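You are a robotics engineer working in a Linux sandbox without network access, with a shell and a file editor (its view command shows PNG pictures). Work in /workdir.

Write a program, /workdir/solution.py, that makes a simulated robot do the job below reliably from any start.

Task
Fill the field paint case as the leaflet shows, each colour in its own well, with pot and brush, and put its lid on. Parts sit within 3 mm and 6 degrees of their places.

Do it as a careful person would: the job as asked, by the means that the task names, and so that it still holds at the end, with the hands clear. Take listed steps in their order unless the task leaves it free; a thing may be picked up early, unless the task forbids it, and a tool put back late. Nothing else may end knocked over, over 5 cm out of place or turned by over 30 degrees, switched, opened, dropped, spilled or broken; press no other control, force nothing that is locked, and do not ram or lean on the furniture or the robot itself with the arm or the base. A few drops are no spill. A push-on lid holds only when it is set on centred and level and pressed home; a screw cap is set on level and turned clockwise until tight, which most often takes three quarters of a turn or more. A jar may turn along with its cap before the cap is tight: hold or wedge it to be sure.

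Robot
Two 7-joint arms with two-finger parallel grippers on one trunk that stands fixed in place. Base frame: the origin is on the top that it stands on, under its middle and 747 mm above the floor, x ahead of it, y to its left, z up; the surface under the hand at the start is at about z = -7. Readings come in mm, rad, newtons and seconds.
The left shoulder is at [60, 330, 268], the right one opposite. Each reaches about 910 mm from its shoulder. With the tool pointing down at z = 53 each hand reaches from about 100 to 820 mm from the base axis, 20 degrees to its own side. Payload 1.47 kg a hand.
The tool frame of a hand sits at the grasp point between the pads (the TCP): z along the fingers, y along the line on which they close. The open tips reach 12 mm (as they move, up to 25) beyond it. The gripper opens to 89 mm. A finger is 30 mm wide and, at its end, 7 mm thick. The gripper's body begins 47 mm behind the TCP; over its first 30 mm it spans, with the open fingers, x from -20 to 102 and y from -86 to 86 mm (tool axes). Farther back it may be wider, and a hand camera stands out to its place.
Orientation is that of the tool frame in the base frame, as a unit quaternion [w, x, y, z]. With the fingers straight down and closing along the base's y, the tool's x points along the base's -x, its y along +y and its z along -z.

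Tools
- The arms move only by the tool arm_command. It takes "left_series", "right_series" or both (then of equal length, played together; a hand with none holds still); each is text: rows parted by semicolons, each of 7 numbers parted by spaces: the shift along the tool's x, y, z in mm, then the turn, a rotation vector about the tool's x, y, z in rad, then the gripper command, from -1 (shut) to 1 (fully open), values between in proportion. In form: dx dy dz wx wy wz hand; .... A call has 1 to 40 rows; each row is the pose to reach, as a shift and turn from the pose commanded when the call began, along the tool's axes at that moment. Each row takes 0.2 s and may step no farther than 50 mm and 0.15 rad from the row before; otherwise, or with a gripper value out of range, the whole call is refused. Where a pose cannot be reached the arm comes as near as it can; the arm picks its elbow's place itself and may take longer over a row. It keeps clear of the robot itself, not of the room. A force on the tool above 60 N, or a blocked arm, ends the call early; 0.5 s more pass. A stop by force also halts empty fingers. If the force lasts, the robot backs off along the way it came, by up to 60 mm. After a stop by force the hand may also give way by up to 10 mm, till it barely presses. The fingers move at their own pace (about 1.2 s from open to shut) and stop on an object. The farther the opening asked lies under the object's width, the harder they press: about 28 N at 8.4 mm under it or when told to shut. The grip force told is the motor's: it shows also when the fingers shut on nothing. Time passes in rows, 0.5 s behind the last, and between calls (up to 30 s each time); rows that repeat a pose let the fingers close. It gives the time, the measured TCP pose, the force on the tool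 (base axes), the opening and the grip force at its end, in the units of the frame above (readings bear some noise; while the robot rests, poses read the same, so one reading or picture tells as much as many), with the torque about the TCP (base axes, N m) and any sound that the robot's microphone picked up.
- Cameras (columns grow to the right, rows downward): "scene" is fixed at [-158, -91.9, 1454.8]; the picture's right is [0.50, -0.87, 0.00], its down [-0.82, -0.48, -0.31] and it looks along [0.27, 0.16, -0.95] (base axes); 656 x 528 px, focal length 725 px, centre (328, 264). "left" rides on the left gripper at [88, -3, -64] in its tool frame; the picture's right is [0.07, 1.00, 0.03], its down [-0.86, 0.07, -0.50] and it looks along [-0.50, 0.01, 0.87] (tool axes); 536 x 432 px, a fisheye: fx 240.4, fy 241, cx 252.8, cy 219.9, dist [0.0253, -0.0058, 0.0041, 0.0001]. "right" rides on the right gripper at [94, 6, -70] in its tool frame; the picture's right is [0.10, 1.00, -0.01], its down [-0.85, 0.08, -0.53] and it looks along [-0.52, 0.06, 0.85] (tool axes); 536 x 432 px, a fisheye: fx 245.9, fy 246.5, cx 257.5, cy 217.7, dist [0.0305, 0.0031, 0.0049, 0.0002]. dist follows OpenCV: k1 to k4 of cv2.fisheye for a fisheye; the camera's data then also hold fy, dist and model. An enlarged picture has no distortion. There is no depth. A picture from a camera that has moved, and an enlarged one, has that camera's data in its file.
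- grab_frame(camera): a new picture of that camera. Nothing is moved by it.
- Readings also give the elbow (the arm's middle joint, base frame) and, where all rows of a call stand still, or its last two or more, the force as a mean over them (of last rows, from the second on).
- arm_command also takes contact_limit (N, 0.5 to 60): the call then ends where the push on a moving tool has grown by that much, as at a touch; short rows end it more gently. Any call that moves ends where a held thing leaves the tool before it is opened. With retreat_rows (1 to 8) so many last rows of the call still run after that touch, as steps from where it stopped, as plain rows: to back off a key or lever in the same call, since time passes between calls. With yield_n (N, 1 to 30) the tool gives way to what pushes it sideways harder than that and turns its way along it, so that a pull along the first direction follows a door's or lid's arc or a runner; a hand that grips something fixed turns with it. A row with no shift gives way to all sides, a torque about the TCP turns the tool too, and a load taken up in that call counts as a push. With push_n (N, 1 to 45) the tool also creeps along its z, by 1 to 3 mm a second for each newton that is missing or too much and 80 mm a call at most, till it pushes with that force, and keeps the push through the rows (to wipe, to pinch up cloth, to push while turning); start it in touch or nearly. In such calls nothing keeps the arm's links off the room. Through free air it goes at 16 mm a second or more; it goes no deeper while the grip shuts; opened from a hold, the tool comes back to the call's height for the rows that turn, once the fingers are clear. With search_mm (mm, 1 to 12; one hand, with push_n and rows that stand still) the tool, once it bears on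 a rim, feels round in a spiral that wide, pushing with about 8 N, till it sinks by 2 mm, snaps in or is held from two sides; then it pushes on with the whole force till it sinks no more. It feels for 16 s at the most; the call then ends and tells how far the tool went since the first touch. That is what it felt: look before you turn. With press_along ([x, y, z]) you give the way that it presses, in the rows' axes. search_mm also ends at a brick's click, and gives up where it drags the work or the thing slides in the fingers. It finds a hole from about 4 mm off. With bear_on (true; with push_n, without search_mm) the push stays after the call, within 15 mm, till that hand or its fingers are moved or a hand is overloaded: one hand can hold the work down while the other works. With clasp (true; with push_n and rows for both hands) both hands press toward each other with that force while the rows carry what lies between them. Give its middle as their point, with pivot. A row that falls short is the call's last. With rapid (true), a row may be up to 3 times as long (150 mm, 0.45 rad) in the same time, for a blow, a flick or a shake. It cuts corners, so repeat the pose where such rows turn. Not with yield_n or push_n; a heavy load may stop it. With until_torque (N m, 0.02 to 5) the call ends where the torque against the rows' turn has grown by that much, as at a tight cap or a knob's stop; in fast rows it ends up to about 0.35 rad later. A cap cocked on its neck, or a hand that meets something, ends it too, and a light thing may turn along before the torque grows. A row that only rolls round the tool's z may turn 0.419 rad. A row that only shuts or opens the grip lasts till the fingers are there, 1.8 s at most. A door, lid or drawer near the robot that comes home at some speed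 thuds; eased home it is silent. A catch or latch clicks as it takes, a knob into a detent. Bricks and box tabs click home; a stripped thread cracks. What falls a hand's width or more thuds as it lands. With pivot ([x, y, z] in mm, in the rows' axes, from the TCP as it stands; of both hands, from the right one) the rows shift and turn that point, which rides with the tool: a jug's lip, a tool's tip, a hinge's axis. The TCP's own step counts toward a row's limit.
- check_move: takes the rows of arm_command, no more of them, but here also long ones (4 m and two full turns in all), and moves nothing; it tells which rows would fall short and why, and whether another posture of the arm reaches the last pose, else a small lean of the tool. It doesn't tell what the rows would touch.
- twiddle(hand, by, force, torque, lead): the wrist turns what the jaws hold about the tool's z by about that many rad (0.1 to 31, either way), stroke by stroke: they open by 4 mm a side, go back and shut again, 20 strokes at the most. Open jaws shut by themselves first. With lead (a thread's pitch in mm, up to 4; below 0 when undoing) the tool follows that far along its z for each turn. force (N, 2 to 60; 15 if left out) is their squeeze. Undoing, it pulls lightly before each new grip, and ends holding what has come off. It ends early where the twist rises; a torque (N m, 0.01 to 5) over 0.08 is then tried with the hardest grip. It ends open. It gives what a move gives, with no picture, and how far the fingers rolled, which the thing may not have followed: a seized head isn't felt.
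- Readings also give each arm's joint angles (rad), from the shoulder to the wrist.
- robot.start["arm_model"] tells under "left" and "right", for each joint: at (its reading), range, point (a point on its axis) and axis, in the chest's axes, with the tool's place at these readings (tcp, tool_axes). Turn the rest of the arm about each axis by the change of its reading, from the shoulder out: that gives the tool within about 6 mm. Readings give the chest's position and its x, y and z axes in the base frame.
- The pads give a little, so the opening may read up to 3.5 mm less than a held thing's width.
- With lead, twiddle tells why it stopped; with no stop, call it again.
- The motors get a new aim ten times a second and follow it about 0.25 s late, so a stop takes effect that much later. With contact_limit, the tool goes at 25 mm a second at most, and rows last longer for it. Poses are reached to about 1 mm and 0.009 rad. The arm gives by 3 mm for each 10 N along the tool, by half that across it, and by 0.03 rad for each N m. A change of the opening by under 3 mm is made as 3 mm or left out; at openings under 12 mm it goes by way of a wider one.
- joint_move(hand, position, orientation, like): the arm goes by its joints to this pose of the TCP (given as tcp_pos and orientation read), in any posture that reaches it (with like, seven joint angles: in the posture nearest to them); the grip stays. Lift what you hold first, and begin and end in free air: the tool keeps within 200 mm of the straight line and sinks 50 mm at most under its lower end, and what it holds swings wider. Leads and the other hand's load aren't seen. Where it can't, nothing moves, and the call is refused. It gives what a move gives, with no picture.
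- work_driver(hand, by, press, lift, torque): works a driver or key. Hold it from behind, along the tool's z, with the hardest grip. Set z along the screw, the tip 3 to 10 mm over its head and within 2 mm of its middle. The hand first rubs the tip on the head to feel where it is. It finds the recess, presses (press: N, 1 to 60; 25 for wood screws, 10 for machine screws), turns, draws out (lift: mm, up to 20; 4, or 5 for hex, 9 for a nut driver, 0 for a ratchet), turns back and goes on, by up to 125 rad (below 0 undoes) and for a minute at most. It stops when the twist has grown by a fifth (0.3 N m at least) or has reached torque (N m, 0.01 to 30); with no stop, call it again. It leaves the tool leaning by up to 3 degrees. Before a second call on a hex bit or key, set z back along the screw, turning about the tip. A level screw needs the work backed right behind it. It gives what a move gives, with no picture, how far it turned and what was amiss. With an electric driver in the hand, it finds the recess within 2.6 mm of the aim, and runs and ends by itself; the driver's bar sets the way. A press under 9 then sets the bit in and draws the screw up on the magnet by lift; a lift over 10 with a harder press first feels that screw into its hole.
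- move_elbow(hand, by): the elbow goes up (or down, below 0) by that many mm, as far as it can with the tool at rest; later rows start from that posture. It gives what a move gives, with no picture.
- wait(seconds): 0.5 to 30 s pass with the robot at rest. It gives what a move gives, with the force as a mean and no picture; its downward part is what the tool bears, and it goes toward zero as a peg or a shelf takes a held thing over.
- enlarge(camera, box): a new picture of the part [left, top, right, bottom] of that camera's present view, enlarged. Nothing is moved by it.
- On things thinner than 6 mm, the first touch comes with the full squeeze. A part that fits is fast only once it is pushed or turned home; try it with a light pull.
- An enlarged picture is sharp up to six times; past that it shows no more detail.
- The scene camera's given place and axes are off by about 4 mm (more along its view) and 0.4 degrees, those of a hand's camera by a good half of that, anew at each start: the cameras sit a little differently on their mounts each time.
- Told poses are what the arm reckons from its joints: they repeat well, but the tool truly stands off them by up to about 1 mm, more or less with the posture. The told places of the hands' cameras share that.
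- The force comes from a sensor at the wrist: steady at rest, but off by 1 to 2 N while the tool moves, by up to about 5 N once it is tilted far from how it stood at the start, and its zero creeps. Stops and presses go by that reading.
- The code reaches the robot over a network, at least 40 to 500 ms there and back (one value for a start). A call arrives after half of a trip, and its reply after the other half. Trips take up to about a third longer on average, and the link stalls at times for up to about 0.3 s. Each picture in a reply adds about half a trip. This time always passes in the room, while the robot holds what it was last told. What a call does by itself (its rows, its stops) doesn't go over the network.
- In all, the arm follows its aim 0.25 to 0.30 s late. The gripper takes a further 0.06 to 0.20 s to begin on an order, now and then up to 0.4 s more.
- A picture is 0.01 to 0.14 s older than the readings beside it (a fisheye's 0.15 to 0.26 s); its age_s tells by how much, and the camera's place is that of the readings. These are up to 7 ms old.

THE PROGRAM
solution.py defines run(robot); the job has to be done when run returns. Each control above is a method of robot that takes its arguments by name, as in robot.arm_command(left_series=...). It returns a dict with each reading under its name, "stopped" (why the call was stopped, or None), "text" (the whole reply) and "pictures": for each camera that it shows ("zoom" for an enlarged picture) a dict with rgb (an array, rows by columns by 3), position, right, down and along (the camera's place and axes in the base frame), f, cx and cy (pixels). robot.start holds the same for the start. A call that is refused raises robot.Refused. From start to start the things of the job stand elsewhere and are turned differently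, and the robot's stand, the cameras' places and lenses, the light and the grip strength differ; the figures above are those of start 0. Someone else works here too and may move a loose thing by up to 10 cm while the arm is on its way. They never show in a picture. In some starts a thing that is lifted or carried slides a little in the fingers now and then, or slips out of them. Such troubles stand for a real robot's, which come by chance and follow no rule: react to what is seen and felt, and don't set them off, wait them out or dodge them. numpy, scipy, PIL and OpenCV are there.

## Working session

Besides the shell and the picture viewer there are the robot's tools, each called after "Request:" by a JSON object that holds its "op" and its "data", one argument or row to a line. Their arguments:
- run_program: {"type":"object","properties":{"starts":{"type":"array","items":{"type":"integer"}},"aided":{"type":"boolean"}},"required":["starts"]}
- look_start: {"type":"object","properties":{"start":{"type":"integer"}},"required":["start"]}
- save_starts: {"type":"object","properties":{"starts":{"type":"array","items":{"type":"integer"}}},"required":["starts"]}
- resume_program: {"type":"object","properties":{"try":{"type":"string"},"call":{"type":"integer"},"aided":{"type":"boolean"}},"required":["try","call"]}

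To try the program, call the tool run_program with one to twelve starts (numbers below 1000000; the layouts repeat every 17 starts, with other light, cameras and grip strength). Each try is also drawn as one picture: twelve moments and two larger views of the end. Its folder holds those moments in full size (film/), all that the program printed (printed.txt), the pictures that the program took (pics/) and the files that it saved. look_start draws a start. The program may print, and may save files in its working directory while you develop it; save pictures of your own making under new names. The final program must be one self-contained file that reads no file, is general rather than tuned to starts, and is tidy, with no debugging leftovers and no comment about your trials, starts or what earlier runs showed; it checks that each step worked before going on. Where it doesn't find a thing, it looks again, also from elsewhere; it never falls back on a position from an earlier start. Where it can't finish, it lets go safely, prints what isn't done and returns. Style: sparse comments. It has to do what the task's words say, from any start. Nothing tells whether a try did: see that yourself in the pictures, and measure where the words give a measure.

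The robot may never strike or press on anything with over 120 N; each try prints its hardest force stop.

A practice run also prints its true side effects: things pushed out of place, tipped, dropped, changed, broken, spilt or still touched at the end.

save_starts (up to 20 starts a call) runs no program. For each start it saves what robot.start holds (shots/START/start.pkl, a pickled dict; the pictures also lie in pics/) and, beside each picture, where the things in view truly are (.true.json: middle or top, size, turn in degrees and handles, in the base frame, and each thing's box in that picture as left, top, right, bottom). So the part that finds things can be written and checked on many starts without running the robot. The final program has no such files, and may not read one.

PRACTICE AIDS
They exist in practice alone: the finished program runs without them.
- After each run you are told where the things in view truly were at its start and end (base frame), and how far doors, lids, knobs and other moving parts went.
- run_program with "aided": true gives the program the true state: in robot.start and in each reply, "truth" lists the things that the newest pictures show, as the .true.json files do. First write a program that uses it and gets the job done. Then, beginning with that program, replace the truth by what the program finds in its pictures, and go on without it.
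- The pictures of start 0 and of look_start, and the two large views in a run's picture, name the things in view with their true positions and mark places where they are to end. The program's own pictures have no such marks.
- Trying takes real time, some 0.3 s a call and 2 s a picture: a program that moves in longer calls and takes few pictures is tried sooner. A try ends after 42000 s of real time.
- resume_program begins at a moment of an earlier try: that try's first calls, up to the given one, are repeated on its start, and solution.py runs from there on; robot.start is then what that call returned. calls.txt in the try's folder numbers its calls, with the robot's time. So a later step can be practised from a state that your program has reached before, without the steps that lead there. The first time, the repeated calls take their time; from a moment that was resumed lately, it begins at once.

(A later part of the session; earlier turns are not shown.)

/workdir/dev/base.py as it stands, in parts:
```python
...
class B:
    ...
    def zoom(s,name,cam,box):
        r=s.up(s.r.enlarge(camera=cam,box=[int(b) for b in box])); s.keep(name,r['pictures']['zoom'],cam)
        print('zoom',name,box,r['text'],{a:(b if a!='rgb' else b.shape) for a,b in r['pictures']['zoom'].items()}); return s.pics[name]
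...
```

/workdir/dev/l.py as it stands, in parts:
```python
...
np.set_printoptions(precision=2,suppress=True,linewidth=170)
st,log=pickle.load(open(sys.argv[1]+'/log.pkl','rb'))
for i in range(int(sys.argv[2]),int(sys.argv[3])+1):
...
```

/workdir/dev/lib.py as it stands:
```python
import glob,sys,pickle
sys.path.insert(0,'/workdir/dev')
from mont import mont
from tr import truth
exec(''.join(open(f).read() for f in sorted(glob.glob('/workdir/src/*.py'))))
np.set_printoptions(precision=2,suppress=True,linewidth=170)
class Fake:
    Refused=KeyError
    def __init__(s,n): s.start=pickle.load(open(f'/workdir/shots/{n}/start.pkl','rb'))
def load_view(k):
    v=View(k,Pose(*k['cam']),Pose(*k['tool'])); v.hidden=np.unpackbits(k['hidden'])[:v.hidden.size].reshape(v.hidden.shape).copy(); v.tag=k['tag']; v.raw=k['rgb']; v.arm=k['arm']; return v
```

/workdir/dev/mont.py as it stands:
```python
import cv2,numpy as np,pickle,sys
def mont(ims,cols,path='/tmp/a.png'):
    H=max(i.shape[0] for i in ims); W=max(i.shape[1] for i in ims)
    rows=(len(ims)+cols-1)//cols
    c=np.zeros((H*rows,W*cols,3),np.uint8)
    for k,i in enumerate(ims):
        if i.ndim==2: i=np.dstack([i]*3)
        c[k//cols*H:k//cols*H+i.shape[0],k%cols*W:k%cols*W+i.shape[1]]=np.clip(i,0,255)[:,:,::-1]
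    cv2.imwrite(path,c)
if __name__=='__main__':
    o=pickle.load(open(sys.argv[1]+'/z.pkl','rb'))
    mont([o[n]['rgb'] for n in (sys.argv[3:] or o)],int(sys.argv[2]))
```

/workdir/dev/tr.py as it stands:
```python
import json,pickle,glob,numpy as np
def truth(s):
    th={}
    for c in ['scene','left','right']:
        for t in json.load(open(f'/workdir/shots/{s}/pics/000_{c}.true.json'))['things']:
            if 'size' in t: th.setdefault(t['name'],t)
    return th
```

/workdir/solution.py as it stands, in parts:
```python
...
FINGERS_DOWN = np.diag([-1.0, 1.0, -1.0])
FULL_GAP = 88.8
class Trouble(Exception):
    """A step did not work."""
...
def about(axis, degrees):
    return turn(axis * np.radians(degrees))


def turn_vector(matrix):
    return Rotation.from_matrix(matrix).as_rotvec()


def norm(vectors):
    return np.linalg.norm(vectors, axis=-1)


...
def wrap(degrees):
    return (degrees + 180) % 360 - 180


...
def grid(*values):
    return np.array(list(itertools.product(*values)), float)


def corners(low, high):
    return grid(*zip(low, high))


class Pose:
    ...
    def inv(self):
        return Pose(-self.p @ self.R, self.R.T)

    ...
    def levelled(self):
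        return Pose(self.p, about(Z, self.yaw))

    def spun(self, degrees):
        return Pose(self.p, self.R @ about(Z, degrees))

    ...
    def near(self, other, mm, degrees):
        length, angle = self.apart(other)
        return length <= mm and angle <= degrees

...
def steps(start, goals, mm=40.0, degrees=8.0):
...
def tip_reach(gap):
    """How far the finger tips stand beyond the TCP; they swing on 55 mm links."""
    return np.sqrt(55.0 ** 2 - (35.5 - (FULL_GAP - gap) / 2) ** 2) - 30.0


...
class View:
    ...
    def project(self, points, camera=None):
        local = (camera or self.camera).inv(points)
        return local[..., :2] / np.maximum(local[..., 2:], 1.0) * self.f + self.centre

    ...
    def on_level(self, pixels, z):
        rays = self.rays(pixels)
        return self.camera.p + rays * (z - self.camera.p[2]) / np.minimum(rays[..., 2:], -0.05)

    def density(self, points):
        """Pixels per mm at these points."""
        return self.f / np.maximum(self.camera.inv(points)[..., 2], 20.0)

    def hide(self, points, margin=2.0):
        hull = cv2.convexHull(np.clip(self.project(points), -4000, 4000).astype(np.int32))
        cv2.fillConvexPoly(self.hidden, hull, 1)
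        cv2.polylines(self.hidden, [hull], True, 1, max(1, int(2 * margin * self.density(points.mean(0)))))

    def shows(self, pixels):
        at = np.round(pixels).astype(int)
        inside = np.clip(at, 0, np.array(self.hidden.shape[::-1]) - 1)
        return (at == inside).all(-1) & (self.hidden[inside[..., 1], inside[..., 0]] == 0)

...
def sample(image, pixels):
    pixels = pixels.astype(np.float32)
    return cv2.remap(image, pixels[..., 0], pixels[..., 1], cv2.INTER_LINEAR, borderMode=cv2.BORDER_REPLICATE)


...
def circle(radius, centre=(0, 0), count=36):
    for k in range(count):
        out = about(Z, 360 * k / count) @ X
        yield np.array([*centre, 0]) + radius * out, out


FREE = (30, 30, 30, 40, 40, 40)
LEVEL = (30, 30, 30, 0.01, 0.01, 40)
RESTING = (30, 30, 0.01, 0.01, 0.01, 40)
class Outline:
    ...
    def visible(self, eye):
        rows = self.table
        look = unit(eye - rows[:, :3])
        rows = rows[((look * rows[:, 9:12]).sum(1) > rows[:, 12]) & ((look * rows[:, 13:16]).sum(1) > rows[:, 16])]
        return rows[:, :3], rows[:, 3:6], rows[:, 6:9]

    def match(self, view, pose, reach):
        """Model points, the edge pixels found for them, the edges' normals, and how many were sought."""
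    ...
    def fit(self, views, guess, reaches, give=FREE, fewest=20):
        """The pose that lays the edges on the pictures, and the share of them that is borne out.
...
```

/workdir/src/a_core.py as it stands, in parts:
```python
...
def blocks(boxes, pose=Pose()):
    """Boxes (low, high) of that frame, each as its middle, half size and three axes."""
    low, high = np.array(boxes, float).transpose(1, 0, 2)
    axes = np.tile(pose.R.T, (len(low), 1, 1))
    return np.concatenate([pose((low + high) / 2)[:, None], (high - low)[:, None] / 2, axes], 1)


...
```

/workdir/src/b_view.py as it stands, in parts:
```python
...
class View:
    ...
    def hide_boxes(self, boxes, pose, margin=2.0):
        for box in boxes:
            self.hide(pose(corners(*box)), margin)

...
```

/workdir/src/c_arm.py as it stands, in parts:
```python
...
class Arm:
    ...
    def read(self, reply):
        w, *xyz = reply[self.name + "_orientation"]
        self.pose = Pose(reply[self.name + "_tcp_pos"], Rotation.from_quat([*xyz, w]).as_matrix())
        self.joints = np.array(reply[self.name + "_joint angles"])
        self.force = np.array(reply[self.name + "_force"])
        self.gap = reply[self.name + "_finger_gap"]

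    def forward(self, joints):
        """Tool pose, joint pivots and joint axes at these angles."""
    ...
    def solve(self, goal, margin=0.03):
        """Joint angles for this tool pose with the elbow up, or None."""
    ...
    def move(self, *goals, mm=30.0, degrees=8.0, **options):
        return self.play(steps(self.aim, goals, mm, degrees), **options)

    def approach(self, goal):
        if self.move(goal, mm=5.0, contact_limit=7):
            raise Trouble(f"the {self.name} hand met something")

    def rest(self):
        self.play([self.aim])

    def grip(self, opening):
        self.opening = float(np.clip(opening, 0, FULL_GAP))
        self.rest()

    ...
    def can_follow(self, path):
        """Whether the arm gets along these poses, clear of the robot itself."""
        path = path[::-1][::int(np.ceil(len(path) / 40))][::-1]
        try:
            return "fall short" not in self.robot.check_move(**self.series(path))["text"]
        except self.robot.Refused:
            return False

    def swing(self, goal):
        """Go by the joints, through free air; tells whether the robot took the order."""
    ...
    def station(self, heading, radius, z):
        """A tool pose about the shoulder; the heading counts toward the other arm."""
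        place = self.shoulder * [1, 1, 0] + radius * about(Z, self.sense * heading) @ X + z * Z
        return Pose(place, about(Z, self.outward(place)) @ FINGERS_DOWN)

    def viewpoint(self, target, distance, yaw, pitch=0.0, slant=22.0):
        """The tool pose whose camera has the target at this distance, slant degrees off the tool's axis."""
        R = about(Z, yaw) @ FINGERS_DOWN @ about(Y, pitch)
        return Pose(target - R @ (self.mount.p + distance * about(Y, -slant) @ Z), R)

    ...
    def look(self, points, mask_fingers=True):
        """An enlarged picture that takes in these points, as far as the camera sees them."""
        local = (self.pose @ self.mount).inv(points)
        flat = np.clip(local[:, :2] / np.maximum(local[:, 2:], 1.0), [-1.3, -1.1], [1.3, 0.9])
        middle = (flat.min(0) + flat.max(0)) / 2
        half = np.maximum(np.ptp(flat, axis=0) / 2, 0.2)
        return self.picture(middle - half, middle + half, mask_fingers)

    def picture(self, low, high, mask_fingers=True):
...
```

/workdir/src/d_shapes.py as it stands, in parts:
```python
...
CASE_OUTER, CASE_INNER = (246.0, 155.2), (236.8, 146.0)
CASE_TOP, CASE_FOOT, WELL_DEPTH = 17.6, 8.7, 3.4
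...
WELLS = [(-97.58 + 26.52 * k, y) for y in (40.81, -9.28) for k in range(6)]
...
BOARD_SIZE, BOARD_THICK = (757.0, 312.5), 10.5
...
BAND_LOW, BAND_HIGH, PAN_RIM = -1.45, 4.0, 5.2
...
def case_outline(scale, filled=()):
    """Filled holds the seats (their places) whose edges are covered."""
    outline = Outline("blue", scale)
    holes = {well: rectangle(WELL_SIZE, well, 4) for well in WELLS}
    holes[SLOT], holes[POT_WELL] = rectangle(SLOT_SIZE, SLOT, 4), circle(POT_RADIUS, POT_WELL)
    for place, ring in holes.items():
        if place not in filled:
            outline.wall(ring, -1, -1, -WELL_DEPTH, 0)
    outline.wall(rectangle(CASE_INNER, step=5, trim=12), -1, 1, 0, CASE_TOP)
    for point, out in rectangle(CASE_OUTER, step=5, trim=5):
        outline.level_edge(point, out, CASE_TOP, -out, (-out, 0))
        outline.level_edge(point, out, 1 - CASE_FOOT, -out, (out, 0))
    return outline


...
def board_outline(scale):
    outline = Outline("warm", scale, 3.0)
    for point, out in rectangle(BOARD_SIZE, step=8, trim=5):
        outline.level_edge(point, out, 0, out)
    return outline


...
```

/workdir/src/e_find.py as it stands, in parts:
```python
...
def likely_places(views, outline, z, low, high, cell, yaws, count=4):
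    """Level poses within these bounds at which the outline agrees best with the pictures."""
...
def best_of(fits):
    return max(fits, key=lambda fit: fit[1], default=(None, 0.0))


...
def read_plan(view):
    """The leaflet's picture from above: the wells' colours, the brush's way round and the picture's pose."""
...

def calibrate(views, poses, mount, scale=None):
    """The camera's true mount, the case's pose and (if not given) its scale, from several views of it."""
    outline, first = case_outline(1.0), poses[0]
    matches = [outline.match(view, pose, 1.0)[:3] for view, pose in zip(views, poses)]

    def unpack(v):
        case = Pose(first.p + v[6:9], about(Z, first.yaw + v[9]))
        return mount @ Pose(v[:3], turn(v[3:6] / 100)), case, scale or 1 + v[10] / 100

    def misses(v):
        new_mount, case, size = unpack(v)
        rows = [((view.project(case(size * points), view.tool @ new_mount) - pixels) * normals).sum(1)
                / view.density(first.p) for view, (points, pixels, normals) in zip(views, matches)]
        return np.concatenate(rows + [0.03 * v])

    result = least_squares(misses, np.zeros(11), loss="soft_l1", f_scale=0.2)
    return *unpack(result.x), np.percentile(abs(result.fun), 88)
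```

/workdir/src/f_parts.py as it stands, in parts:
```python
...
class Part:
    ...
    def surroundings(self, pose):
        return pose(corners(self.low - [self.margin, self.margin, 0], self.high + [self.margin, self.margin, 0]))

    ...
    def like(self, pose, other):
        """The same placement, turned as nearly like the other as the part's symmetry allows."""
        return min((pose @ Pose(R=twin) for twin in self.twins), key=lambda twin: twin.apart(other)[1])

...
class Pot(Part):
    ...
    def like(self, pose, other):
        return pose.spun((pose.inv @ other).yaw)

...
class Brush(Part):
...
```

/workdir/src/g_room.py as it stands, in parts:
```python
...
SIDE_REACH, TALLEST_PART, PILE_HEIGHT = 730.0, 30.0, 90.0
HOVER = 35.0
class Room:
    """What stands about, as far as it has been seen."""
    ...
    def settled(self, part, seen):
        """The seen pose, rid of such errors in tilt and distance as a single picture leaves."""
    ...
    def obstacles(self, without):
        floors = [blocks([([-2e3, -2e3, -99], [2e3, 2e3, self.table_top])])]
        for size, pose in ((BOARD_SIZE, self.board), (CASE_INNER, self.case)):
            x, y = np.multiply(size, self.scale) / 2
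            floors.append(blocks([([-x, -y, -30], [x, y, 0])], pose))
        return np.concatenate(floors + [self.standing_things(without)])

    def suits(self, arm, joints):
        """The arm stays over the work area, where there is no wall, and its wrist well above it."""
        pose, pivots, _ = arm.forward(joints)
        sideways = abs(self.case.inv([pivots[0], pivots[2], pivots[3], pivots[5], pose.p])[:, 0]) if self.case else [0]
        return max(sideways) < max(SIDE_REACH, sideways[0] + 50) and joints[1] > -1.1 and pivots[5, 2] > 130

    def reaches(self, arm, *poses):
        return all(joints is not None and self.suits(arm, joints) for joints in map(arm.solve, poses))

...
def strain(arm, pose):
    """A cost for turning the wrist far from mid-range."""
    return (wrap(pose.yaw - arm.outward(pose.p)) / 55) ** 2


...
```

```bash
cd /workdir; python3 - <<'E'
p='src/g_room.py'; s=open(p).read()
a=s.index('    def suits('); b=s.index('    def reaches(')
s=s[:a]+'''    def sideways(self, points):
        return abs((self.case or Pose().spun(-90)).inv(points)[..., 0])

    def suits(self, arm, joints):
        """The arm stays over the work area, where there is no wall, and its wrist well above it."""
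        pivots = arm.forward(joints)[1]
        limit = max(SIDE_REACH if self.case else 0, self.sideways(arm.shoulder) + 45, self.sideways(arm.pose.p) + 5)
        return self.sideways(pivots).max() < limit and joints[1] > -1.1 and pivots[5, 2] > 130

'''+s[b:]
open(p,'w').write(s)
E
cat > src/h_job.py <<'E'
# ---------------------------------------------------------------- moving about and looking

class Scout:
    """Takes the hands about the room and keeps its picture up to date."""

    def __init__(self, room):
        self.room = room

    def park(self, arm):
        room = self.room
        outward = np.clip(560 - room.sideways(arm.shoulder), -20, 300) if room.case else 0
        if not arm.parked and not self.follow(arm, arm.station(-np.degrees(np.arcsin(outward / 330)), 330, 240)):
            raise Trouble(f"the {arm.name} arm cannot make room")
        arm.parked = True

    def follow(self, arm, goal, route=None):
        route = route or self.room.route(arm, goal)
        if route is None:
            return False
        if not arm.aim.near(route[0], 1, 1):
            arm.move(route[0])
        for stop in route[1:]:
            if not arm.swing(stop):
                if not arm.can_follow(steps(arm.aim, [stop])):
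                    return False
                arm.move(stop)
        if not arm.aim.near(goal, 1, 1):
            if not arm.can_follow([goal]):
                return False
            arm.approach(goal)
        return True

    def travel(self, arm, goal):
        """Go there with the other arm out of the way; tells whether there was a way."""
        route = self.room.route(arm, goal)
        if route is None:
            return False
        self.park(next(other for other in self.room.arms if other is not arm))
        arm.parked = False
        return self.follow(arm, goal, route)

    def face(self, target, distance, yaws=(0, 45, -45, 90, -90), pitches=(0, -10, 10, -20, 20, -30), arms=None):
        """Bring a hand's camera before the target; gives that arm, or None."""
        for arm in sorted(arms or self.room.arms, key=lambda arm: norm(arm.shoulder - target)):
            for yaw, pitch in itertools.product(yaws, pitches):
                if self.travel(arm, arm.viewpoint(target, distance, arm.outward(target) + yaw, pitch)):
                    arm.grip(arm.opening if arm.part else FULL_GAP)
                    return arm
        return None

    def fit_case(self, views, middle, radius, yaws, give=LEVEL):
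        room = self.room
        filled = [part for part in room.parts if part.seated]
        outline = case_outline(room.scale, [part.seat.p[:2] / room.scale for part in filled])
        places = likely_places(views, outline, middle[2], middle - radius, middle + radius, 2.5, yaws)
        return best_of(outline.fit(views, place, (6, 3, 1.5, 1), give) for place in places)

    def find_case(self):
        room = self.room
        middle = np.array([350, 0, room.case.p[2] if room.case else BOARD_THICK + CASE_FOOT])
        for heading, arm in itertools.product((40, 0), [arm for arm in room.arms if arm.part] or room.arms):
            if self.travel(arm, arm.station(heading, 470, 340)):
                views = [arm.picture((left, -1.1), (left + 1.45, 0.35)) for left in (-1.3, -0.15)]
                case, quality = self.fit_case(views, middle, np.array([280, 600, 0]), range(0, 360, 4))
                if quality > 0.55:
                    room.case = case
                    return
        raise Trouble("the case is not to be seen")

    def case_view(self, arm, margin=10.0):
        x, y = np.multiply(CASE_OUTER, self.room.scale) / 2 + margin
        return arm.look(self.room.case(corners([-x, -y, 0], [x, y, CASE_TOP])))

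    def calibrate(self, arm, scale=None):
        """Measure the camera's mount on the empty case, by sight and then by touch."""
        room, views, poses = self.room, [], []
        for distance, yaws, pitches in ((280, (0, 20), (0, -10, -20)), (190, (-75, -50), (0, -15, 15, -30)),
                                        (190, (0, -20), (-28, 28)), (190, (0, 20), (8, 0, -8, -16)),
                                        (190, (75, 50), (0, -15, 15, -30))):
            if self.face(room.case.p, distance, yaws, pitches, [arm]):
                view = self.case_view(arm)
                pose, quality = self.fit_case([view], room.case.p, 40, room.case.yaw + np.arange(-4, 5, 2), FREE)
                if quality > 0.6:
                    views.append(view)
                    poses.append(pose)
                    room.case = pose.levelled()
        if len(views) < 3:
            raise Trouble(f"the {arm.name} camera does not make out the case")
        arm.mount, room.case, room.scale, miss = calibrate(views, poses, arm.mount, room.scale, scale)
        note("calib", arm.name, len(views), miss, room.scale * 246)
        arm.mount += self.height_error(arm) * Z

    def height_error(self, arm):
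        """By how much the camera sees the case too high, as the finger tips feel it."""
        room = self.room
        arm.grip(14)
        pokes = [room.case @ Pose([x, y, tip_reach(arm.gap)], about(Z, spin) @ FINGERS_DOWN)
                 for x, y in ((75, -35), (84, 52)) for spin in (0, 180)]
        for poke in sorted(pokes, key=lambda poke: round(strain(arm, poke) / 3)):
            if room.reaches(arm, poke) and self.travel(arm, poke + HOVER * Z):
                arm.approach(poke + 8 * Z)
                touched = arm.move(poke + -5 * Z, mm=1.5, contact_limit=3)
                error = poke.p[2] - arm.pose.p[2]
                arm.move(poke + HOVER * Z)
                if touched:
                    note("touch", error)
                    room.case += -error * Z
                    return error
        return 0.0

    def see_case(self, arm):
        """Look where the case stands now; tells whether that is about where it was."""
        room, before = self.room, self.room.case
        filled = [part for part in room.parts if part.seated]
        view = self.case_view(arm)
        for part in filled:
            view.hide_boxes(part.boxes, before @ part.seat)
        if arm.part:
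            view.hide_boxes(arm.part.boxes, view.tool @ arm.held)
        outline = case_outline(room.scale, [part.seat.p[:2] / room.scale for part in filled])
        case, quality = outline.fit([view], before, (4, 2, 1, 0.6), LEVEL)
        note("case", quality, rel(before, case))
        if quality > 0.55:
            room.case = case
        else:
            self.find_case()
        return quality > 0.55 and before.near(case, 6, 3)

    def examine(self, arm, part, place):
        """The sightings of such a part in a close picture of that place, best first."""
        view = arm.look(part.surroundings(place))
        guesses = [place, *part.guesses(view, place.p + part.low[2] * Z, part.margin)]
        sightings = sorted((part.fit(view, guess) for guess in guesses), key=lambda seen: -seen.quality)
        note("exam", part.name, place.p, sightings[0].quality, sightings[0].pose.tilt, rel(place, sightings[0].pose))
        return [seen for seen in sightings if seen.quality > part.sure]

    def is_empty_well(self, seen):
        case, scale = self.room.case, self.room.scale
        top = seen.pose(PAN_RIM * Z)
        spot = case.inv(top + (top - seen.eye) * (case.p[2] - 1.5 - top[2]) / (top - seen.eye)[2])
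        lengthwise = abs(seen.pose.R[:, 1] @ case.R[:, 0]) < 0.12
        return lengthwise and norm(np.multiply(WELLS, scale) - spot[:2]).min() < 3.5

    def scan(self, target, kinds, distance, yaws):
        """Look the table over around the target. Gives the picture, and what it shows that was not known."""
        arm = self.face(target, distance, yaws)
        if arm is None:
            return None, []
        view = arm.look(np.array([target + point for point, _ in circle(0.48 * distance)]))
        found = []
        for kind in kinds:
            known = [part.pose.p for part in self.room.parts if type(part) is type(kind) and not part.lost]
            rough = [kind.fit(view, guess) for guess in kind.guesses(view, target, 0.5 * distance)]
            for seen in sorted(rough, key=lambda seen: -seen.quality):
                apart = [norm(view.project(place) - view.project(seen.pose.p)) / view.density(place) for place in known]
                if seen.quality < 0.75 * kind.sure or min(apart, default=99) < 10 \
                        or isinstance(kind, Pan) and self.is_empty_well(seen):
                    continue
                known.append(seen.pose.p)
                close = [new for new in self.examine(arm, kind, seen.pose) if norm(new.pose.p - seen.pose.p) < 20]
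                found += [(kind, new) for new in close[:1]]
                if close and not isinstance(kind, Pan):
                    break
        return view, found

    def table_places(self, second_look):
        columns, rows = ((-450, -225, 0, 225, 450), (-220, -10, 170)) if second_look else ((-340, -110, 120, 350), (-140, 105))
        places = [self.room.case([x, y, -CASE_FOOT]) for k, x in enumerate(columns) for y in rows[::(-1) ** k]]
        return [np.maximum(place, [100, -2e3, -2e3]) for place in places]

    def survey(self):
        """Find the board and every part; gives the sightings of the pans."""
        room, views, pans, others = self.room, [], [], {}
        pan, *singles = room.parts[len(WELLS) - 1:]
        for second_look in (False, True):
            for target in self.table_places(second_look):
                wanted = [pan] + [part for part in singles if part not in others]
                if second_look and len(pans) >= len(WELLS) and len(wanted) == 1:
                    break
                view, found = self.scan(target, wanted, *LOOKS[second_look])
                views += [view] if view else []
                for kind, seen in found:
                    if kind is not pan:
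                        others[kind] = seen
                    else:
                        same = [old for old in pans if norm((old.pose.p - seen.pose.p)[:2]) < 11]
                        pans = [old for old in pans if all(old is not twin for twin in same)]
                        pans.append(max(same + [seen], key=lambda seen: seen.quality))
        self.find_board(views)
        for part, seen in others.items():
            self.record(part, seen)
        self.find_clutter(views, [(pan, seen.pose) for seen in pans] + [(part, part.pose) for part in others])
        return pans

    def record(self, part, seen):
        pose = self.room.settled(part, seen)
        part.pose, part.lost = part.like(pose, part.pose.levelled() if part.pose else pose.levelled()), False

    def find_board(self, views):
        room = self.room
        room.board_top = room.case.p[2] - CASE_FOOT * room.scale
        room.table_top = room.board_top - BOARD_THICK * room.scale
        outline = board_outline(room.scale)
        places = likely_places(views, outline, room.board_top, room.case.p - 120, room.case.p + 120, 4.0,
                               room.case.yaw + np.arange(-15, 16, 1.0))
        room.board, quality = best_of(outline.fit(views, place, (10, 5, 2.5), RESTING) for place in places)
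        note("board", quality, rel(room.case, room.board))
        if quality < 0.3:
            raise Trouble("the board under the case is not to be made out")

    def find_clutter(self, views, known):
        """Note the wooden bits on the board, such as the brush's rests, as obstacles."""
        room, cell, height = self.room, 2.0, 10.0
        xs, ys = (np.arange(12 - half, half - 12, cell) for half in np.multiply(BOARD_SIZE, room.scale) / 2)
        places = room.board(grid(xs, ys, [height - 2])).reshape(len(xs), len(ys), 3)
        votes = np.zeros(places.shape[:2])
        for view in views:
            view.hide(room.case(corners([-125, -80, -CASE_FOOT], [125, 80, CASE_TOP]) * room.scale))
            for part, pose in known:
                view.hide(pose(corners(part.low, part.high)))
            pixels = view.project(places)
            shown, warmth = view.shows(pixels), sample(view.warm, pixels)
            if shown.any():
                votes += shown * np.sign(warmth - np.median(warmth[shown]) - 22)
        _, _, patches, _ = cv2.connectedComponentsWithStats(np.uint8(votes > 0))
        for y, x, length, width, area in patches[1:]:
            if 5 <= area < 150:
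                low = np.array([xs[x] - cell / 2, ys[y] - cell / 2, 0])
                room.clutter.append(blocks([(low, low + [width * cell, length * cell, height])], room.board))
        note("clutter", [c[0, :2, :2].ravel().round() for c in room.clutter])

    def read_leaflet(self):
        """Gives the wells' colours, and whether the brush's tip points to the pot."""
        room = self.room
        for x, distance in ((135, 260), (135, 330), (0, 300), (-135, 300), (270, 300), (-270, 300)):
            target = room.board([x, BOARD_SIZE[1] / 2 + 45, 35])
            for arm in sorted(room.arms, key=lambda arm: norm(arm.shoulder - target)):
                yaw = wrap(room.board.yaw + 90 - arm.outward(target))
                if self.face(target, distance, yaw + np.array([0, 25, -25, 50, -50]), (-20, -10, 0), [arm]):
                    plan = read_plan(arm.look(target + corners([-80, -110, -40], [80, 110, 40])))
                    if plan:
                        colours, tip_to_pot, pose = plan
                        room.leaflet = Pose(pose.p, about(Z, room.board.yaw) @ about(X, pose.tilt))
                        note("leaflet", tip_to_pot, rel(room.board, pose))
                        return colours, tip_to_pot
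        raise Trouble("the leaflet's picture from above is not to be seen")


LOOKS = (350, (0, 45, -45, 90, -90)), (300, (60, -60, 0))


E
python3 - <<'E'
p='/workdir/src/d_shapes.py'; s=open(p).read()
s=s.replace("        if place not in filled:\n","        if all(norm(seat - place) > 5 for seat in filled):\n")
open(p,'w').write(s)
p='/workdir/src/e_find.py'; s=open(p).read()
s=s.replace("def calibrate(views, poses, mount, scale=None):","def calibrate(views, poses, mount, fitted_scale, scale):")
s=s.replace("case_outline(1.0), poses[0]","case_outline(fitted_scale), poses[0]").replace("case(size * points)","case(size / fitted_scale * points)")
open(p,'w').write(s)
p='/workdir/src/c_arm.py'; s=open(p).read()
s=s.replace("def viewpoint(self, target, distance, yaw, pitch=0.0, slant=22.0):","def viewpoint(self, target, distance, yaw, pitch, slant=18.0):")
open(p,'w').write(s)
E
cat > dev/tail.py <<'E'


# ---- dev recorder
import pickle as _pk, time as _tm, traceback as _tb, resource as _rs
np.set_printoptions(precision=2, suppress=True, linewidth=170)
def rel(a, b):
    d = a.inv @ b; return np.r_[d.p, np.degrees(turn_vector(d.R))].round(1)
def note(*a):
    print('#%d t%.0f' % (len(REC.log), REC.t), *['%.2f' % v if isinstance(v, float) else v for v in a], file=REC.notes, flush=True)
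class Rec:
    def __init__(s, robot):
        s._r = robot; s.start = robot.start; s.Refused = robot.Refused; s.log = []; s.truth = {}; s.t = 0; s._t(robot.start); s.notes = open('notes.txt', 'w')
    def _t(s, r):
        for t in r.get('truth') or []: s.truth[t['name']] = t
        s.t = r.get('t', s.t)
    def __getattr__(s, n):
        f = getattr(s._r, n)
        def g(**k):
            try: r = f(**k)
            except s.Refused as e:
                s.log.append((n, k, str(e))); note('REFUSED', n, e); raise
            s.log.append((n, k, {a: ({c: {x: y for x, y in p.items() if x != 'rgb'} for c, p in b.items()} if a == 'pictures' else b) for a, b in r.items()})); s._t(r)
            if r.get('stopped') and 'as was asked' not in r['stopped']: note('STOP', r['stopped'][:150])
            if n == 'check_move' and 'fall short' in r['text']: note('CHECK', r['text'][:200].replace('\n', ' '))
            if r.get('sound'): note('SOUND', r['sound'])
            return r
        return g
_run = run
def run(robot):
    global REC
    REC = Rec(robot); t = _tm.time()
    try: _run(REC)
    except Exception: note(_tb.format_exc()); print(_tb.format_exc()[-400:])
    finally:
        _pk.dump((dict(robot.start), REC.log), open('log.pkl', 'wb')); print('real %.0f s, cpu %.0f s, %d MB' % (_tm.time() - t, _tm.process_time(), _rs.getrusage(0).ru_maxrss / 1e3))
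E
cat > dev/exp4.py <<'E'
def run(robot):
    room = Room([Arm(robot, n) for n in ('right', 'left')]); scout = Scout(room)
    scout.find_case()
    scout.calibrate(room.arms[0]); scout.calibrate(room.arms[1], room.scale); s = room.scale
    room.parts = [Pan(k, s) for k in range(12)] + [Brush(s), Pot(s), Lid(s)]
    pans = scout.survey()
    plan = scout.read_leaflet()
    print(len(pans), [p.name for p in room.parts if not p.lost])
    globals().update(locals())
E
cat > dev/build.sh <<'E'
cd /workdir; cat src/*.py "$@" dev/tail.py > solution.py; python3 -m py_compile solution.py
E
sh dev/build.sh dev/exp4.py; cat > /tmp/t.py <<'E'
exec(open('/workdir/dev/lib.py').read())
import time
for n in (0,1,12,14):
    r=Fake(n); room=Room([Arm(r,k) for k in ('right','left')])
    t=time.time()
    for a,g in ((room.arms[1],(0,330,240)),(room.arms[0],(40,470,340))):
        ro=room.route(a,a.station(*g)); print(n,a.name,ro and [p.p for p in ro],a.forward(a.solve(a.station(*g)))[1][2:4],time.time()-t)
E
python3 /tmp/t.py; (while true; do free -m | sed -n 2p; ps aux --sort=-rss | sed -n 2,3p | cut -c1-150; sleep 20; done > /tmp/mon.txt 2>&1 &) 
```

```text
0 left [array([422.7, 373.5, 243.2]), array([390.2, 330. , 240. ])] [[-77.46 330.05 526.7 ]
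 [-31.05 330.07 551.33]] 0.015154361724853516
0 right [array([460. , -45. , 248.8]), array([420.24, -27.89, 340.  ])] [[  53.26 -335.84  560.87]
 [  93.46 -302.13  562.48]] 0.029872655868530273
1 left [array([ 68.5, 730.5, 275.1]), array([389.9, 330. , 240. ])] [[-77.32 329.96 526.87]
 [-30.99 329.95 551.46]] 0.02132868766784668
1 right [array([456.6,  76.6, 255.9]), array([419.94, -27.89, 340.  ])] [[  53.3  -335.53  560.96]
 [  93.48 -301.84  562.45]] 0.03461122512817383
12 left [array([390.6,  31.1, 283.5]), array([390. , 329.9, 240. ])] [[-77.59 329.91 526.87]
 [-31.2  329.95 551.48]] 0.014673233032226562
12 right [array([ 480.6, -434.9,  240.2]), array([420.04, -27.99, 340.  ])] [[  53.22 -335.8   560.95]
 [  93.34 -302.    562.56]] 0.039109230041503906
14 left [array([ 68.6, 730.4, 332.7]), array([389.9, 330.2, 240. ])] [[-76.98 330.32 527.07]
 [-30.6  330.21 551.59]] 0.020936012268066406
14 right [array([463. ,   6.4, 322.8]), array([419.94, -27.69, 340.  ])] [[  53.28 -335.32  560.86]
 [  93.56 -301.66  562.43]] 0.03481006622314453
```

Request:
{"op": "run_program", "data": {
  "starts": [14,12,10],
  "aided": true
}}

```text
start 14: the program ran to its end; ended at 13 s after 5 calls; force stops 0; side effects: none; picture: runs/011_start14/film.png
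truly, at the start (base frame, mm): large yellow paint pan middle [130.0, 566.0, 3.0], turned 106.0 degrees; large orange paint pan middle [106.0, 87.0, 3.0], turned -110.0 degrees; large red paint pan middle [292.0, 179.0, 13.0], turned -144.0 degrees; large pink paint pan middle [365.0, 661.0, 13.0], turned 175.0 degrees; large purple paint pan middle [273.0, 676.0, 13.0], turned -148.0 degrees; large blue paint pan middle [194.0, 523.0, 3.0], turned 76.0 degrees; large teal paint pan middle [258.0, 133.0, 13.0], turned -42.0 degrees; large green paint pan middle [258.0, 612.0, 13.0], turned 161.0 degrees; large beige paint pan middle [156.0, 206.0, 3.0], turned -1.0 degrees; large brown paint pan middle [299.0, 18.0, 13.0], turned 103.0 degrees; large grey paint pan middle [231.0, 77.0, 13.0], turned 177.0 degrees; large black paint pan middle [277.0, 517.0, 13.0], turned 92.0 degrees; steel water pot middle [483.0, 527.0, 17.0], turned 129.0 degrees; red travel brush middle [440.0, 449.0, 18.0], turned 89.0 degrees; paint case lid middle [425.0, 61.0, 22.0], turned 99.0 degrees; paint case leaflet middle [642.0, 307.0, 130.0], turned -91.0 degrees
truly, at the end (base frame, mm): large yellow paint pan middle [130.0, 566.0, 3.0], turned 106.0 degrees; large orange paint pan middle [106.0, 87.0, 3.0], turned -110.0 degrees; large red paint pan middle [292.0, 179.0, 13.0], turned -144.0 degrees; large pink paint pan middle [365.0, 661.0, 13.0], turned 175.0 degrees; large purple paint pan middle [273.0, 676.0, 13.0], turned -148.0 degrees; large blue paint pan middle [194.0, 523.0, 3.0], turned 76.0 degrees; large teal paint pan middle [258.0, 133.0, 13.0], turned -42.0 degrees; large green paint pan middle [258.0, 612.0, 13.0], turned 161.0 degrees; large beige paint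 pan middle [156.0, 206.0, 3.0], turned -1.0 degrees; large brown paint pan middle [299.0, 18.0, 13.0], turned 103.0 degrees; large grey paint pan middle [231.0, 77.0, 13.0], turned 177.0 degrees; large black paint pan middle [277.0, 517.0, 13.0], turned 92.0 degrees; steel water pot middle [483.0, 527.0, 17.0], turned 129.0 degrees; red travel brush middle [440.0, 449.0, 18.0], turned 89.0 degrees; paint case lid middle [425.0, 61.0, 22.0], turned 99.0 degrees; field paint case middle [305.0, 348.0, 21.0], turned -91.0 degrees
librate
    if self.face(room.case.p, distance, yaws, pitches, [arm]):
       ~~~~~~~~~^^^^^^^^^^^^^^^^^^^^^^^^^^^^^^^^^^^^^^^^^^^^^
  File "solution.py", line 1233, in face
    arm.grip(arm.opening if arm.part else FULL_GAP)
    ~~~~~~~~^^^^^^^^^^^^^^^^^^^^^^^^^^^^^^^^^^^^^^^
  File "solution.py", line 443, in grip
    self.rest()
    ~~~~~~~~~^^
TypeError: 'numpy.ndarray' object is not callable

real 12 s, cpu 2 s, 146 MB

start 12: the program ran to its end; ended at 21 s after 10 calls; force stops 0; side effects: none; picture: runs/011_start12/film.png
truly, at the start (base frame, mm): large yellow paint pan middle [304.0, -396.0, 7.0], turned -125.0 degrees; large orange paint pan middle [187.0, -324.0, -4.0], turned -153.0 degrees; large red paint pan middle [319.0, 166.0, 7.0], turned -106.0 degrees; large pink paint pan middle [166.0, 269.0, 7.0], turned 140.0 degrees; large purple paint pan middle [257.0, -340.0, 7.0], turned 121.0 degrees; large blue paint pan middle [104.0, 58.0, -4.0], turned -11.0 degrees; large teal paint pan middle [273.0, -280.0, 7.0], turned 44.0 degrees; large green paint pan middle [173.0, 198.0, 7.0], turned 1.0 degrees; large beige paint pan middle [168.0, -146.0, -4.0], turned -175.0 degrees; large brown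 paint pan middle [275.0, -225.0, 7.0], turned 88.0 degrees; large grey paint pan middle [255.0, 137.0, 7.0], turned 66.0 degrees; large black paint pan middle [294.0, 255.0, 7.0], turned 47.0 degrees; steel water pot middle [389.0, 177.0, 11.0], turned 98.0 degrees; red travel brush middle [388.0, 75.0, 12.0], turned -80.0 degrees; paint case lid middle [439.0, -308.0, 15.0], turned 110.0 degrees; paint work board middle [347.0, -69.0, 1.0], turned -80.0 degrees
truly, at the end (base frame, mm): large yellow paint pan middle [304.0, -396.0, 7.0], turned -125.0 degrees; large orange paint pan middle [187.0, -324.0, -4.0], turned -153.0 degrees; large red paint pan middle [319.0, 166.0, 7.0], turned -106.0 degrees; large pink paint pan middle [166.0, 269.0, 7.0], turned 140.0 degrees; large purple paint pan middle [257.0, -340.0, 7.0], turned 121.0 degrees; large blue paint pan middle [104.0, 58.0, -4.0], turned -11.0 degrees; large teal paint pan middle [273.0, -280.0, 7.0], turned 44.0 degrees; large green paint pan middle [173.0, 198.0, 7.0], turned 1.0 degrees; large beige paint pan middle [168.0, -146.0, -4.0], turned -175.0 degrees; large brown paint pan middle [275.0, -225.0, 7.0], turned 88.0 degrees; large grey paint pan middle [255.0, 137.0, 7.0], turned 66.0 degrees; large black paint pan middle [294.0, 255.0, 7.0], turned 47.0 degrees; steel water pot middle [389.0, 177.0, 11.0], turned 98.0 degrees; red travel brush middle [388.0, 75.0, 12.0], turned -80.0 degrees; paint case lid middle [439.0, -308.0, 15.0], turned 110.0 degrees; field paint case middle [278.0, -48.0, 14.0], turned -80.0 degrees
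librate
    if self.face(room.case.p, distance, yaws, pitches, [arm]):
       ~~~~~~~~~^^^^^^^^^^^^^^^^^^^^^^^^^^^^^^^^^^^^^^^^^^^^^
  File "solution.py", line 1233, in face
    arm.grip(arm.opening if arm.part else FULL_GAP)
    ~~~~~~~~^^^^^^^^^^^^^^^^^^^^^^^^^^^^^^^^^^^^^^^
  File "solution.py", line 443, in grip
    self.rest()
    ~~~~~~~~~^^
TypeError: 'numpy.ndarray' object is not callable

real 21 s, cpu 3 s, 150 MB

start 10: the program ran to its end; ended at 12 s after 5 calls; force stops 0; side effects: none; picture: runs/011_start10/film.png
truly, at the start (base frame, mm): large yellow paint pan middle [271.0, -120.0, 15.0], turned -58.0 degrees; large orange paint pan middle [168.0, 7.0, 10.0], turned 39.0 degrees; large red paint pan middle [452.0, 368.0, 15.0], turned 148.0 degrees; large pink paint pan middle [223.0, -92.0, 15.0], turned -116.0 degrees; large purple paint pan middle [196.0, -221.0, 15.0], turned -177.0 degrees; large blue paint pan middle [202.0, -27.0, 15.0], turned -138.0 degrees; large teal paint pan middle [165.0, 261.0, 4.0], turned -125.0 degrees; large green paint pan middle [72.0, -48.0, 4.0], turned -45.0 degrees; large beige paint pan middle [466.0, 444.0, 15.0], turned 121.0 degrees; large brown paint pan middle [404.0, 469.0, 15.0], turned 74.0 degrees; large grey paint pan middle [303.0, 490.0, 15.0], turned 20.0 degrees; large black paint pan middle [210.0, 328.0, 4.0], turned -84.0 degrees; steel water pot middle [529.0, 362.0, 19.0], turned -61.0 degrees; red travel brush middle [464.0, 207.0, 21.0], turned -102.0 degrees; paint case lid middle [388.0, -183.0, 24.0], turned 78.0 degrees; paint case leaflet middle [633.0, 26.0, 131.0], turned -102.0 degrees
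truly, at the end (base frame, mm): large yellow paint pan middle [271.0, -120.0, 15.0], turned -58.0 degrees; large orange paint pan middle [168.0, 7.0, 10.0], turned 39.0 degrees; large red paint pan middle [452.0, 368.0, 15.0], turned 148.0 degrees; large pink paint pan middle [223.0, -92.0, 15.0], turned -116.0 degrees; large purple paint pan middle [196.0, -221.0, 15.0], turned -177.0 degrees; large blue paint pan middle [202.0, -27.0, 15.0], turned -138.0 degrees; large teal paint pan middle [165.0, 261.0, 4.0], turned -125.0 degrees; large green paint pan middle [72.0, -48.0, 4.0], turned -45.0 degrees; large beige paint pan middle [466.0, 444.0, 15.0], turned 121.0 degrees; large brown paint pan middle [404.0, 469.0, 15.0], turned 74.0 degrees; large grey paint pan middle [303.0, 490.0, 15.0], turned 20.0 degrees; large black paint pan middle [210.0, 328.0, 4.0], turned -84.0 degrees; steel water pot middle [529.0, 362.0, 19.0], turned -61.0 degrees; red travel brush middle [464.0, 207.0, 21.0], turned -102.0 degrees; paint case lid middle [388.0, -183.0, 24.0], turned 78.0 degrees; field paint case middle [306.0, 130.0, 23.0], turned -102.0 degrees
librate
    if self.face(room.case.p, distance, yaws, pitches, [arm]):
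       ~~~~~~~~~^^^^^^^^^^^^^^^^^^^^^^^^^^^^^^^^^^^^^^^^^^^^^
  File "solution.py", line 1233, in face
    arm.grip(arm.opening if arm.part else FULL_GAP)
    ~~~~~~~~^^^^^^^^^^^^^^^^^^^^^^^^^^^^^^^^^^^^^^^
  File "solution.py", line 443, in grip
    self.rest()
    ~~~~~~~~~^^
TypeError: 'numpy.ndarray' object is not callable

real 13 s, cpu 2 s, 146 MB
```

```bash
cd /workdir; tail -7 /tmp/mon.txt; pkill -f "sleep 20"; sed -i 's/def rest(self)/def pause(self)/; s/self\.rest()/self.pause()/' src/c_arm.py; sh dev/build.sh dev/exp4.py; cat runs/011_start12/calls.txt runs/011_start12/notes.txt; python3 -m pyflakes --version; ls runs/011_start12/pics; python3 - <<'E'
exec(open('/workdir/dev/lib.py').read())
mont([cv2.imread(f)[:,:,::-1][::2,::2] for s in (12,14) for f in sorted(glob.glob(f'runs/011_start{s}/pics/*zoom.png'))],6)
E
```

```text
root         1  0.3  0.3  65108 13152 ?        S<Ll 02:33   0:16 /process_api --firecracker-init --addr 0.0.0.0:2024 --max-ws-buffer-size 32768 --bloc
Mem:            3983         374        3528          13         299        3608
Mem:            3983         401        3486          13         314        3581
1 3.6 s joint_move
2 7.5 s joint_move
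3 7.6 s enlarge
4 7.8 s enlarge
5 11.5 s joint_move
6 13.9 s joint_move
7 14.1 s enlarge
8 14.2 s enlarge
9 18.4 s joint_move
10 21.1 s joint_move
#10 t21 Traceback (most recent call last):
  File "solution.py", line 1478, in run
    try: _run(REC)
         ~~~~^^^^^
  File "solution.py", line 1441, in run
    scout.calibrate(room.arms[0]); scout.calibrate(room.arms[1], room.scale); s = room.scale
    ~~~~~~~~~~~~~~~^^^^^^^^^^^^^^
  File "solution.py", line 1266, in calibrate
    if self.face(room.case.p, distance, yaws, pitches, [arm]):
       ~~~~~~~~~^^^^^^^^^^^^^^^^^^^^^^^^^^^^^^^^^^^^^^^^^^^^^
  File "solution.py", line 1233, in face
    arm.grip(arm.opening if arm.part else FULL_GAP)
    ~~~~~~~~^^^^^^^^^^^^^^^^^^^^^^^^^^^^^^^^^^^^^^^
  File "solution.py", line 443, in grip
    self.rest()
    ~~~~~~~~~^^
TypeError: 'numpy.ndarray' object is not callable

000_left.json
000_left.png
000_right.json
000_right.png
000_scene.json
000_scene.png
004_zoom.json
004_zoom.png
005_zoom.json
005_zoom.png
009_zoom.json
009_zoom.png
010_zoom.json
010_zoom.png
python3.13: No module named pyflakes
```

View /tmp/a.png

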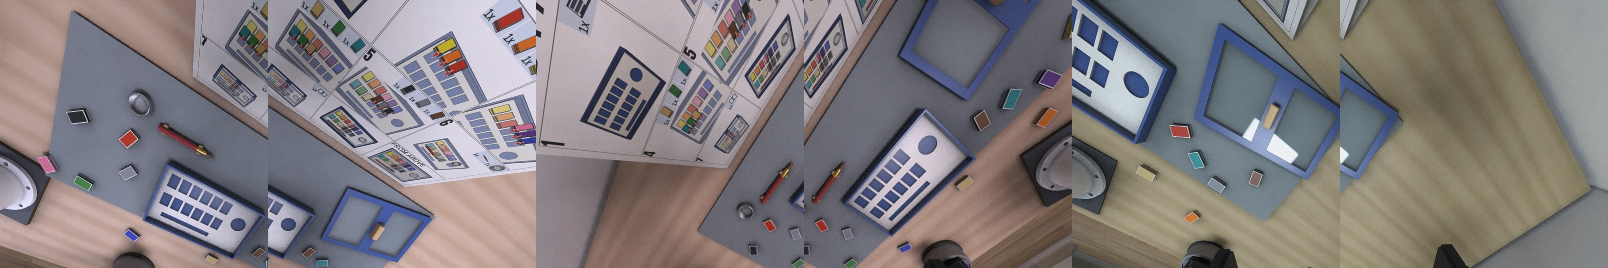

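```bash
cd /workdir; cat >> dev/lib.py <<'E'
class End(BaseException): pass
class Replay:
    """feeds a run's recorded replies; VIEWS[call] = View"""
    class Refused(Exception): pass
    def __init__(s,run,upto=10**6):
        s.run=run; s.start,s.log=pickle.load(open(run+'/log.pkl','rb')); s.n=0; s.upto=upto
        s.pics=iter(sorted(glob.glob(run+'/pics/*_zoom.png'),key=lambda f:int(f.split('/')[-1].split('_')[0])))
    def __getattr__(s,name):
        def f(**k):
            if s.n>=min(len(s.log),s.upto): raise End('end')
            n,k0,r=s.log[s.n]; s.n+=1
            if n!=name: raise End(f'diverged at {s.n}: {n} vs {name}')
            if isinstance(r,str): raise s.Refused(r)
            if name=='enlarge': r=dict(r,pictures={'zoom':dict(r['pictures']['zoom'],rgb=cv2.imread(next(s.pics))[:,:,::-1].copy())})
            return r
        return f
def replay(run,upto=10**6,own=True,show=False,keep=0,extra=''):
    """own: use the run's solution.py, else the present one. Gives globals, with ROOM, VIEWS, FRAMES (locals by function name)."""
    text=open(run+'/solution.py' if own else '/workdir/solution.py').read().split('# ---- dev recorder')[0]
    R=Replay(run,upto); G={'VIEWS':{}}; exec(compile(text+extra,'sol','exec'),G)
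    G['rel']=rel; G['note']=lambda *a: show and print('#%d'%R.n,*['%.2f'%v if isinstance(v,float) else v for v in a])
    init=G['View'].__init__; rinit=G['Room'].__init__
    def i2(self,p,*a):
        init(self,p,*a); self.raw=p['rgb']
        if R.n>=keep: G['VIEWS'][R.n]=self
    def r2(self,*a): rinit(self,*a); G['ROOM']=self
    G['View'].__init__=i2; G['Room'].__init__=r2
    try: G['run'](R)
    except End as e:
        print(e); tb=e.__traceback__; G['FRAMES']={}
        while tb: G['FRAMES'][tb.tb_frame.f_code.co_name]=dict(tb.tb_frame.f_locals); tb=tb.tb_next
    return G
def rel(a, b):
    d = a.inv @ b; return np.r_[d.p, np.degrees(turn_vector(d.R))].round(1)
def draw(v,outline=None,pose=None,reach=0.5):
    im=v.raw.copy(); im[v.hidden>0]//=2
    if outline:
        for q in v.project(pose(outline.visible(pose.inv(v.camera.p))[0])): cv2.circle(im,(int(q[0]*16),int(q[1]*16)),12,(255,0,0),-1,shift=4)
        for q in outline.match(v,pose,reach)[1]: cv2.circle(im,(int(q[0]*16),int(q[1]*16)),12,(0,255,0),-1,shift=4)
    return im
E
cat > /tmp/t.py <<'E'
exec(open('/workdir/dev/lib.py').read())
G=replay('runs/011_start12',4); V=list(G['VIEWS'].values()); O=case_outline(1.)
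m=np.array([350,0,19.]);r=np.array([280,600,0])
for g in likely_places(V,O,19,m-r,m+r,2.5,range(0,360,4)):
    for re in ((6,3,1.5,1),(12,6,3,1.5,1)):
        p,q=O.fit(V,g,re,LEVEL); print(g.p,g.yaw,p.p,p.yaw,q)
G=replay('runs/011_start14',4); v=G['VIEWS'][4]; print(v.on_level([[498,376],[270,0]],-3), G['ROOM'].case.p)
E
python3 /tmp/t.py
```

```text
end
[270. -50.  19.] -80.00000000000003 [264.81 -52.15  12.72] -79.84503211243204 0.25432900432900435
[270. -50.  19.] -80.00000000000003 [269.44 -49.1    2.52] -79.885447677429 0.6073354908306364
[265.  -22.5  19. ] -80.00000000000003 [258.98 -24.4   11.18] -79.85383925713913 0.15722543352601157
[265.  -22.5  19. ] -80.00000000000003 [264.73 -22.03   2.7 ] -79.92175738421071 0.42922899884925203
[275. -75.  19.] -80.00000000000003 [268.08 -75.66  11.03] -79.80882541333585 0.17448979591836736
[275. -75.  19.] -80.00000000000003 [274.59 -76.34   3.06] -79.91318399435161 0.39253279515640765
[290. -45.  19.] -80.00000000000003 [289.67 -45.51  18.54] -79.94924502649528 0.15677966101694915
[290. -45.  19.] -80.00000000000003 [269.43 -49.11   2.51] -79.88564636676779 0.6116504854368932
end
[[ 717.81 -548.82   -3.  ]
 [ 714.73  -29.73   -3.  ]] [303.71 349.54  12.61]
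```

```bash
cd /workdir; git init -q 2>/dev/null; git mv -k x y 2>/dev/null; mv src/h_job.py src/h_scout.py; sed -i 's/outline.fit(views, place, (6, 3, 1.5, 1), give)/outline.fit(views, place, (12, 6, 3, 1.5, 1), give)/; s/                if quality > 0.55:/                if quality > 0.5:/' src/h_scout.py; sh dev/build.sh dev/exp4.py
```

```text
(no output)
```

Request:
{"op": "run_program", "data": {
  "starts": [14],
  "aided": true
}}

```text
start 14: the program ran to its end; ended at 185 s after 141 calls; force stops 0; side effects: none; picture: runs/012_start14/film.png
truly, at the start (base frame, mm): large yellow paint pan middle [130.0, 566.0, 3.0], turned 106.0 degrees; large orange paint pan middle [106.0, 87.0, 3.0], turned -110.0 degrees; large red paint pan middle [292.0, 179.0, 13.0], turned -144.0 degrees; large pink paint pan middle [365.0, 661.0, 13.0], turned 175.0 degrees; large purple paint pan middle [273.0, 676.0, 13.0], turned -148.0 degrees; large blue paint pan middle [194.0, 523.0, 3.0], turned 76.0 degrees; large teal paint pan middle [258.0, 133.0, 13.0], turned -42.0 degrees; large green paint pan middle [258.0, 612.0, 13.0], turned 161.0 degrees; large beige paint pan middle [156.0, 206.0, 3.0], turned -1.0 degrees; large brown paint pan middle [299.0, 18.0, 13.0], turned 103.0 degrees; large grey paint pan middle [231.0, 77.0, 13.0], turned 177.0 degrees; large black paint pan middle [277.0, 517.0, 13.0], turned 92.0 degrees; steel water pot middle [483.0, 527.0, 17.0], turned 129.0 degrees; red travel brush middle [440.0, 449.0, 18.0], turned 89.0 degrees; paint case lid middle [425.0, 61.0, 22.0], turned 99.0 degrees; paint case leaflet middle [642.0, 307.0, 130.0], turned -91.0 degrees
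truly, at the end (base frame, mm): large yellow paint pan middle [130.0, 566.0, 3.0], turned 106.0 degrees; large orange paint pan middle [106.0, 87.0, 3.0], turned -110.0 degrees; large red paint pan middle [292.0, 179.0, 13.0], turned -144.0 degrees; large pink paint pan middle [365.0, 661.0, 13.0], turned 175.0 degrees; large purple paint pan middle [273.0, 676.0, 13.0], turned -148.0 degrees; large blue paint pan middle [194.0, 523.0, 3.0], turned 76.0 degrees; large teal paint pan middle [258.0, 133.0, 13.0], turned -42.0 degrees; large green paint pan middle [258.0, 612.0, 13.0], turned 161.0 degrees; large beige paint pan middle [156.0, 206.0, 3.0], turned -1.0 degrees; large brown paint pan middle [299.0, 18.0, 13.0], turned 103.0 degrees; large grey paint pan middle [231.0, 77.0, 13.0], turned 177.0 degrees; large black paint pan middle [277.0, 517.0, 13.0], turned 92.0 degrees; steel water pot middle [483.0, 527.0, 17.0], turned 129.0 degrees; red travel brush middle [440.0, 449.0, 18.0], turned 89.0 degrees; paint case lid middle [425.0, 61.0, 22.0], turned 99.0 degrees; paint case leaflet middle [642.0, 307.0, 130.0], turned -91.0 degrees
28 ['brush', 'pot', 'lid']
real 214 s, cpu 25 s, 186 MB
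```

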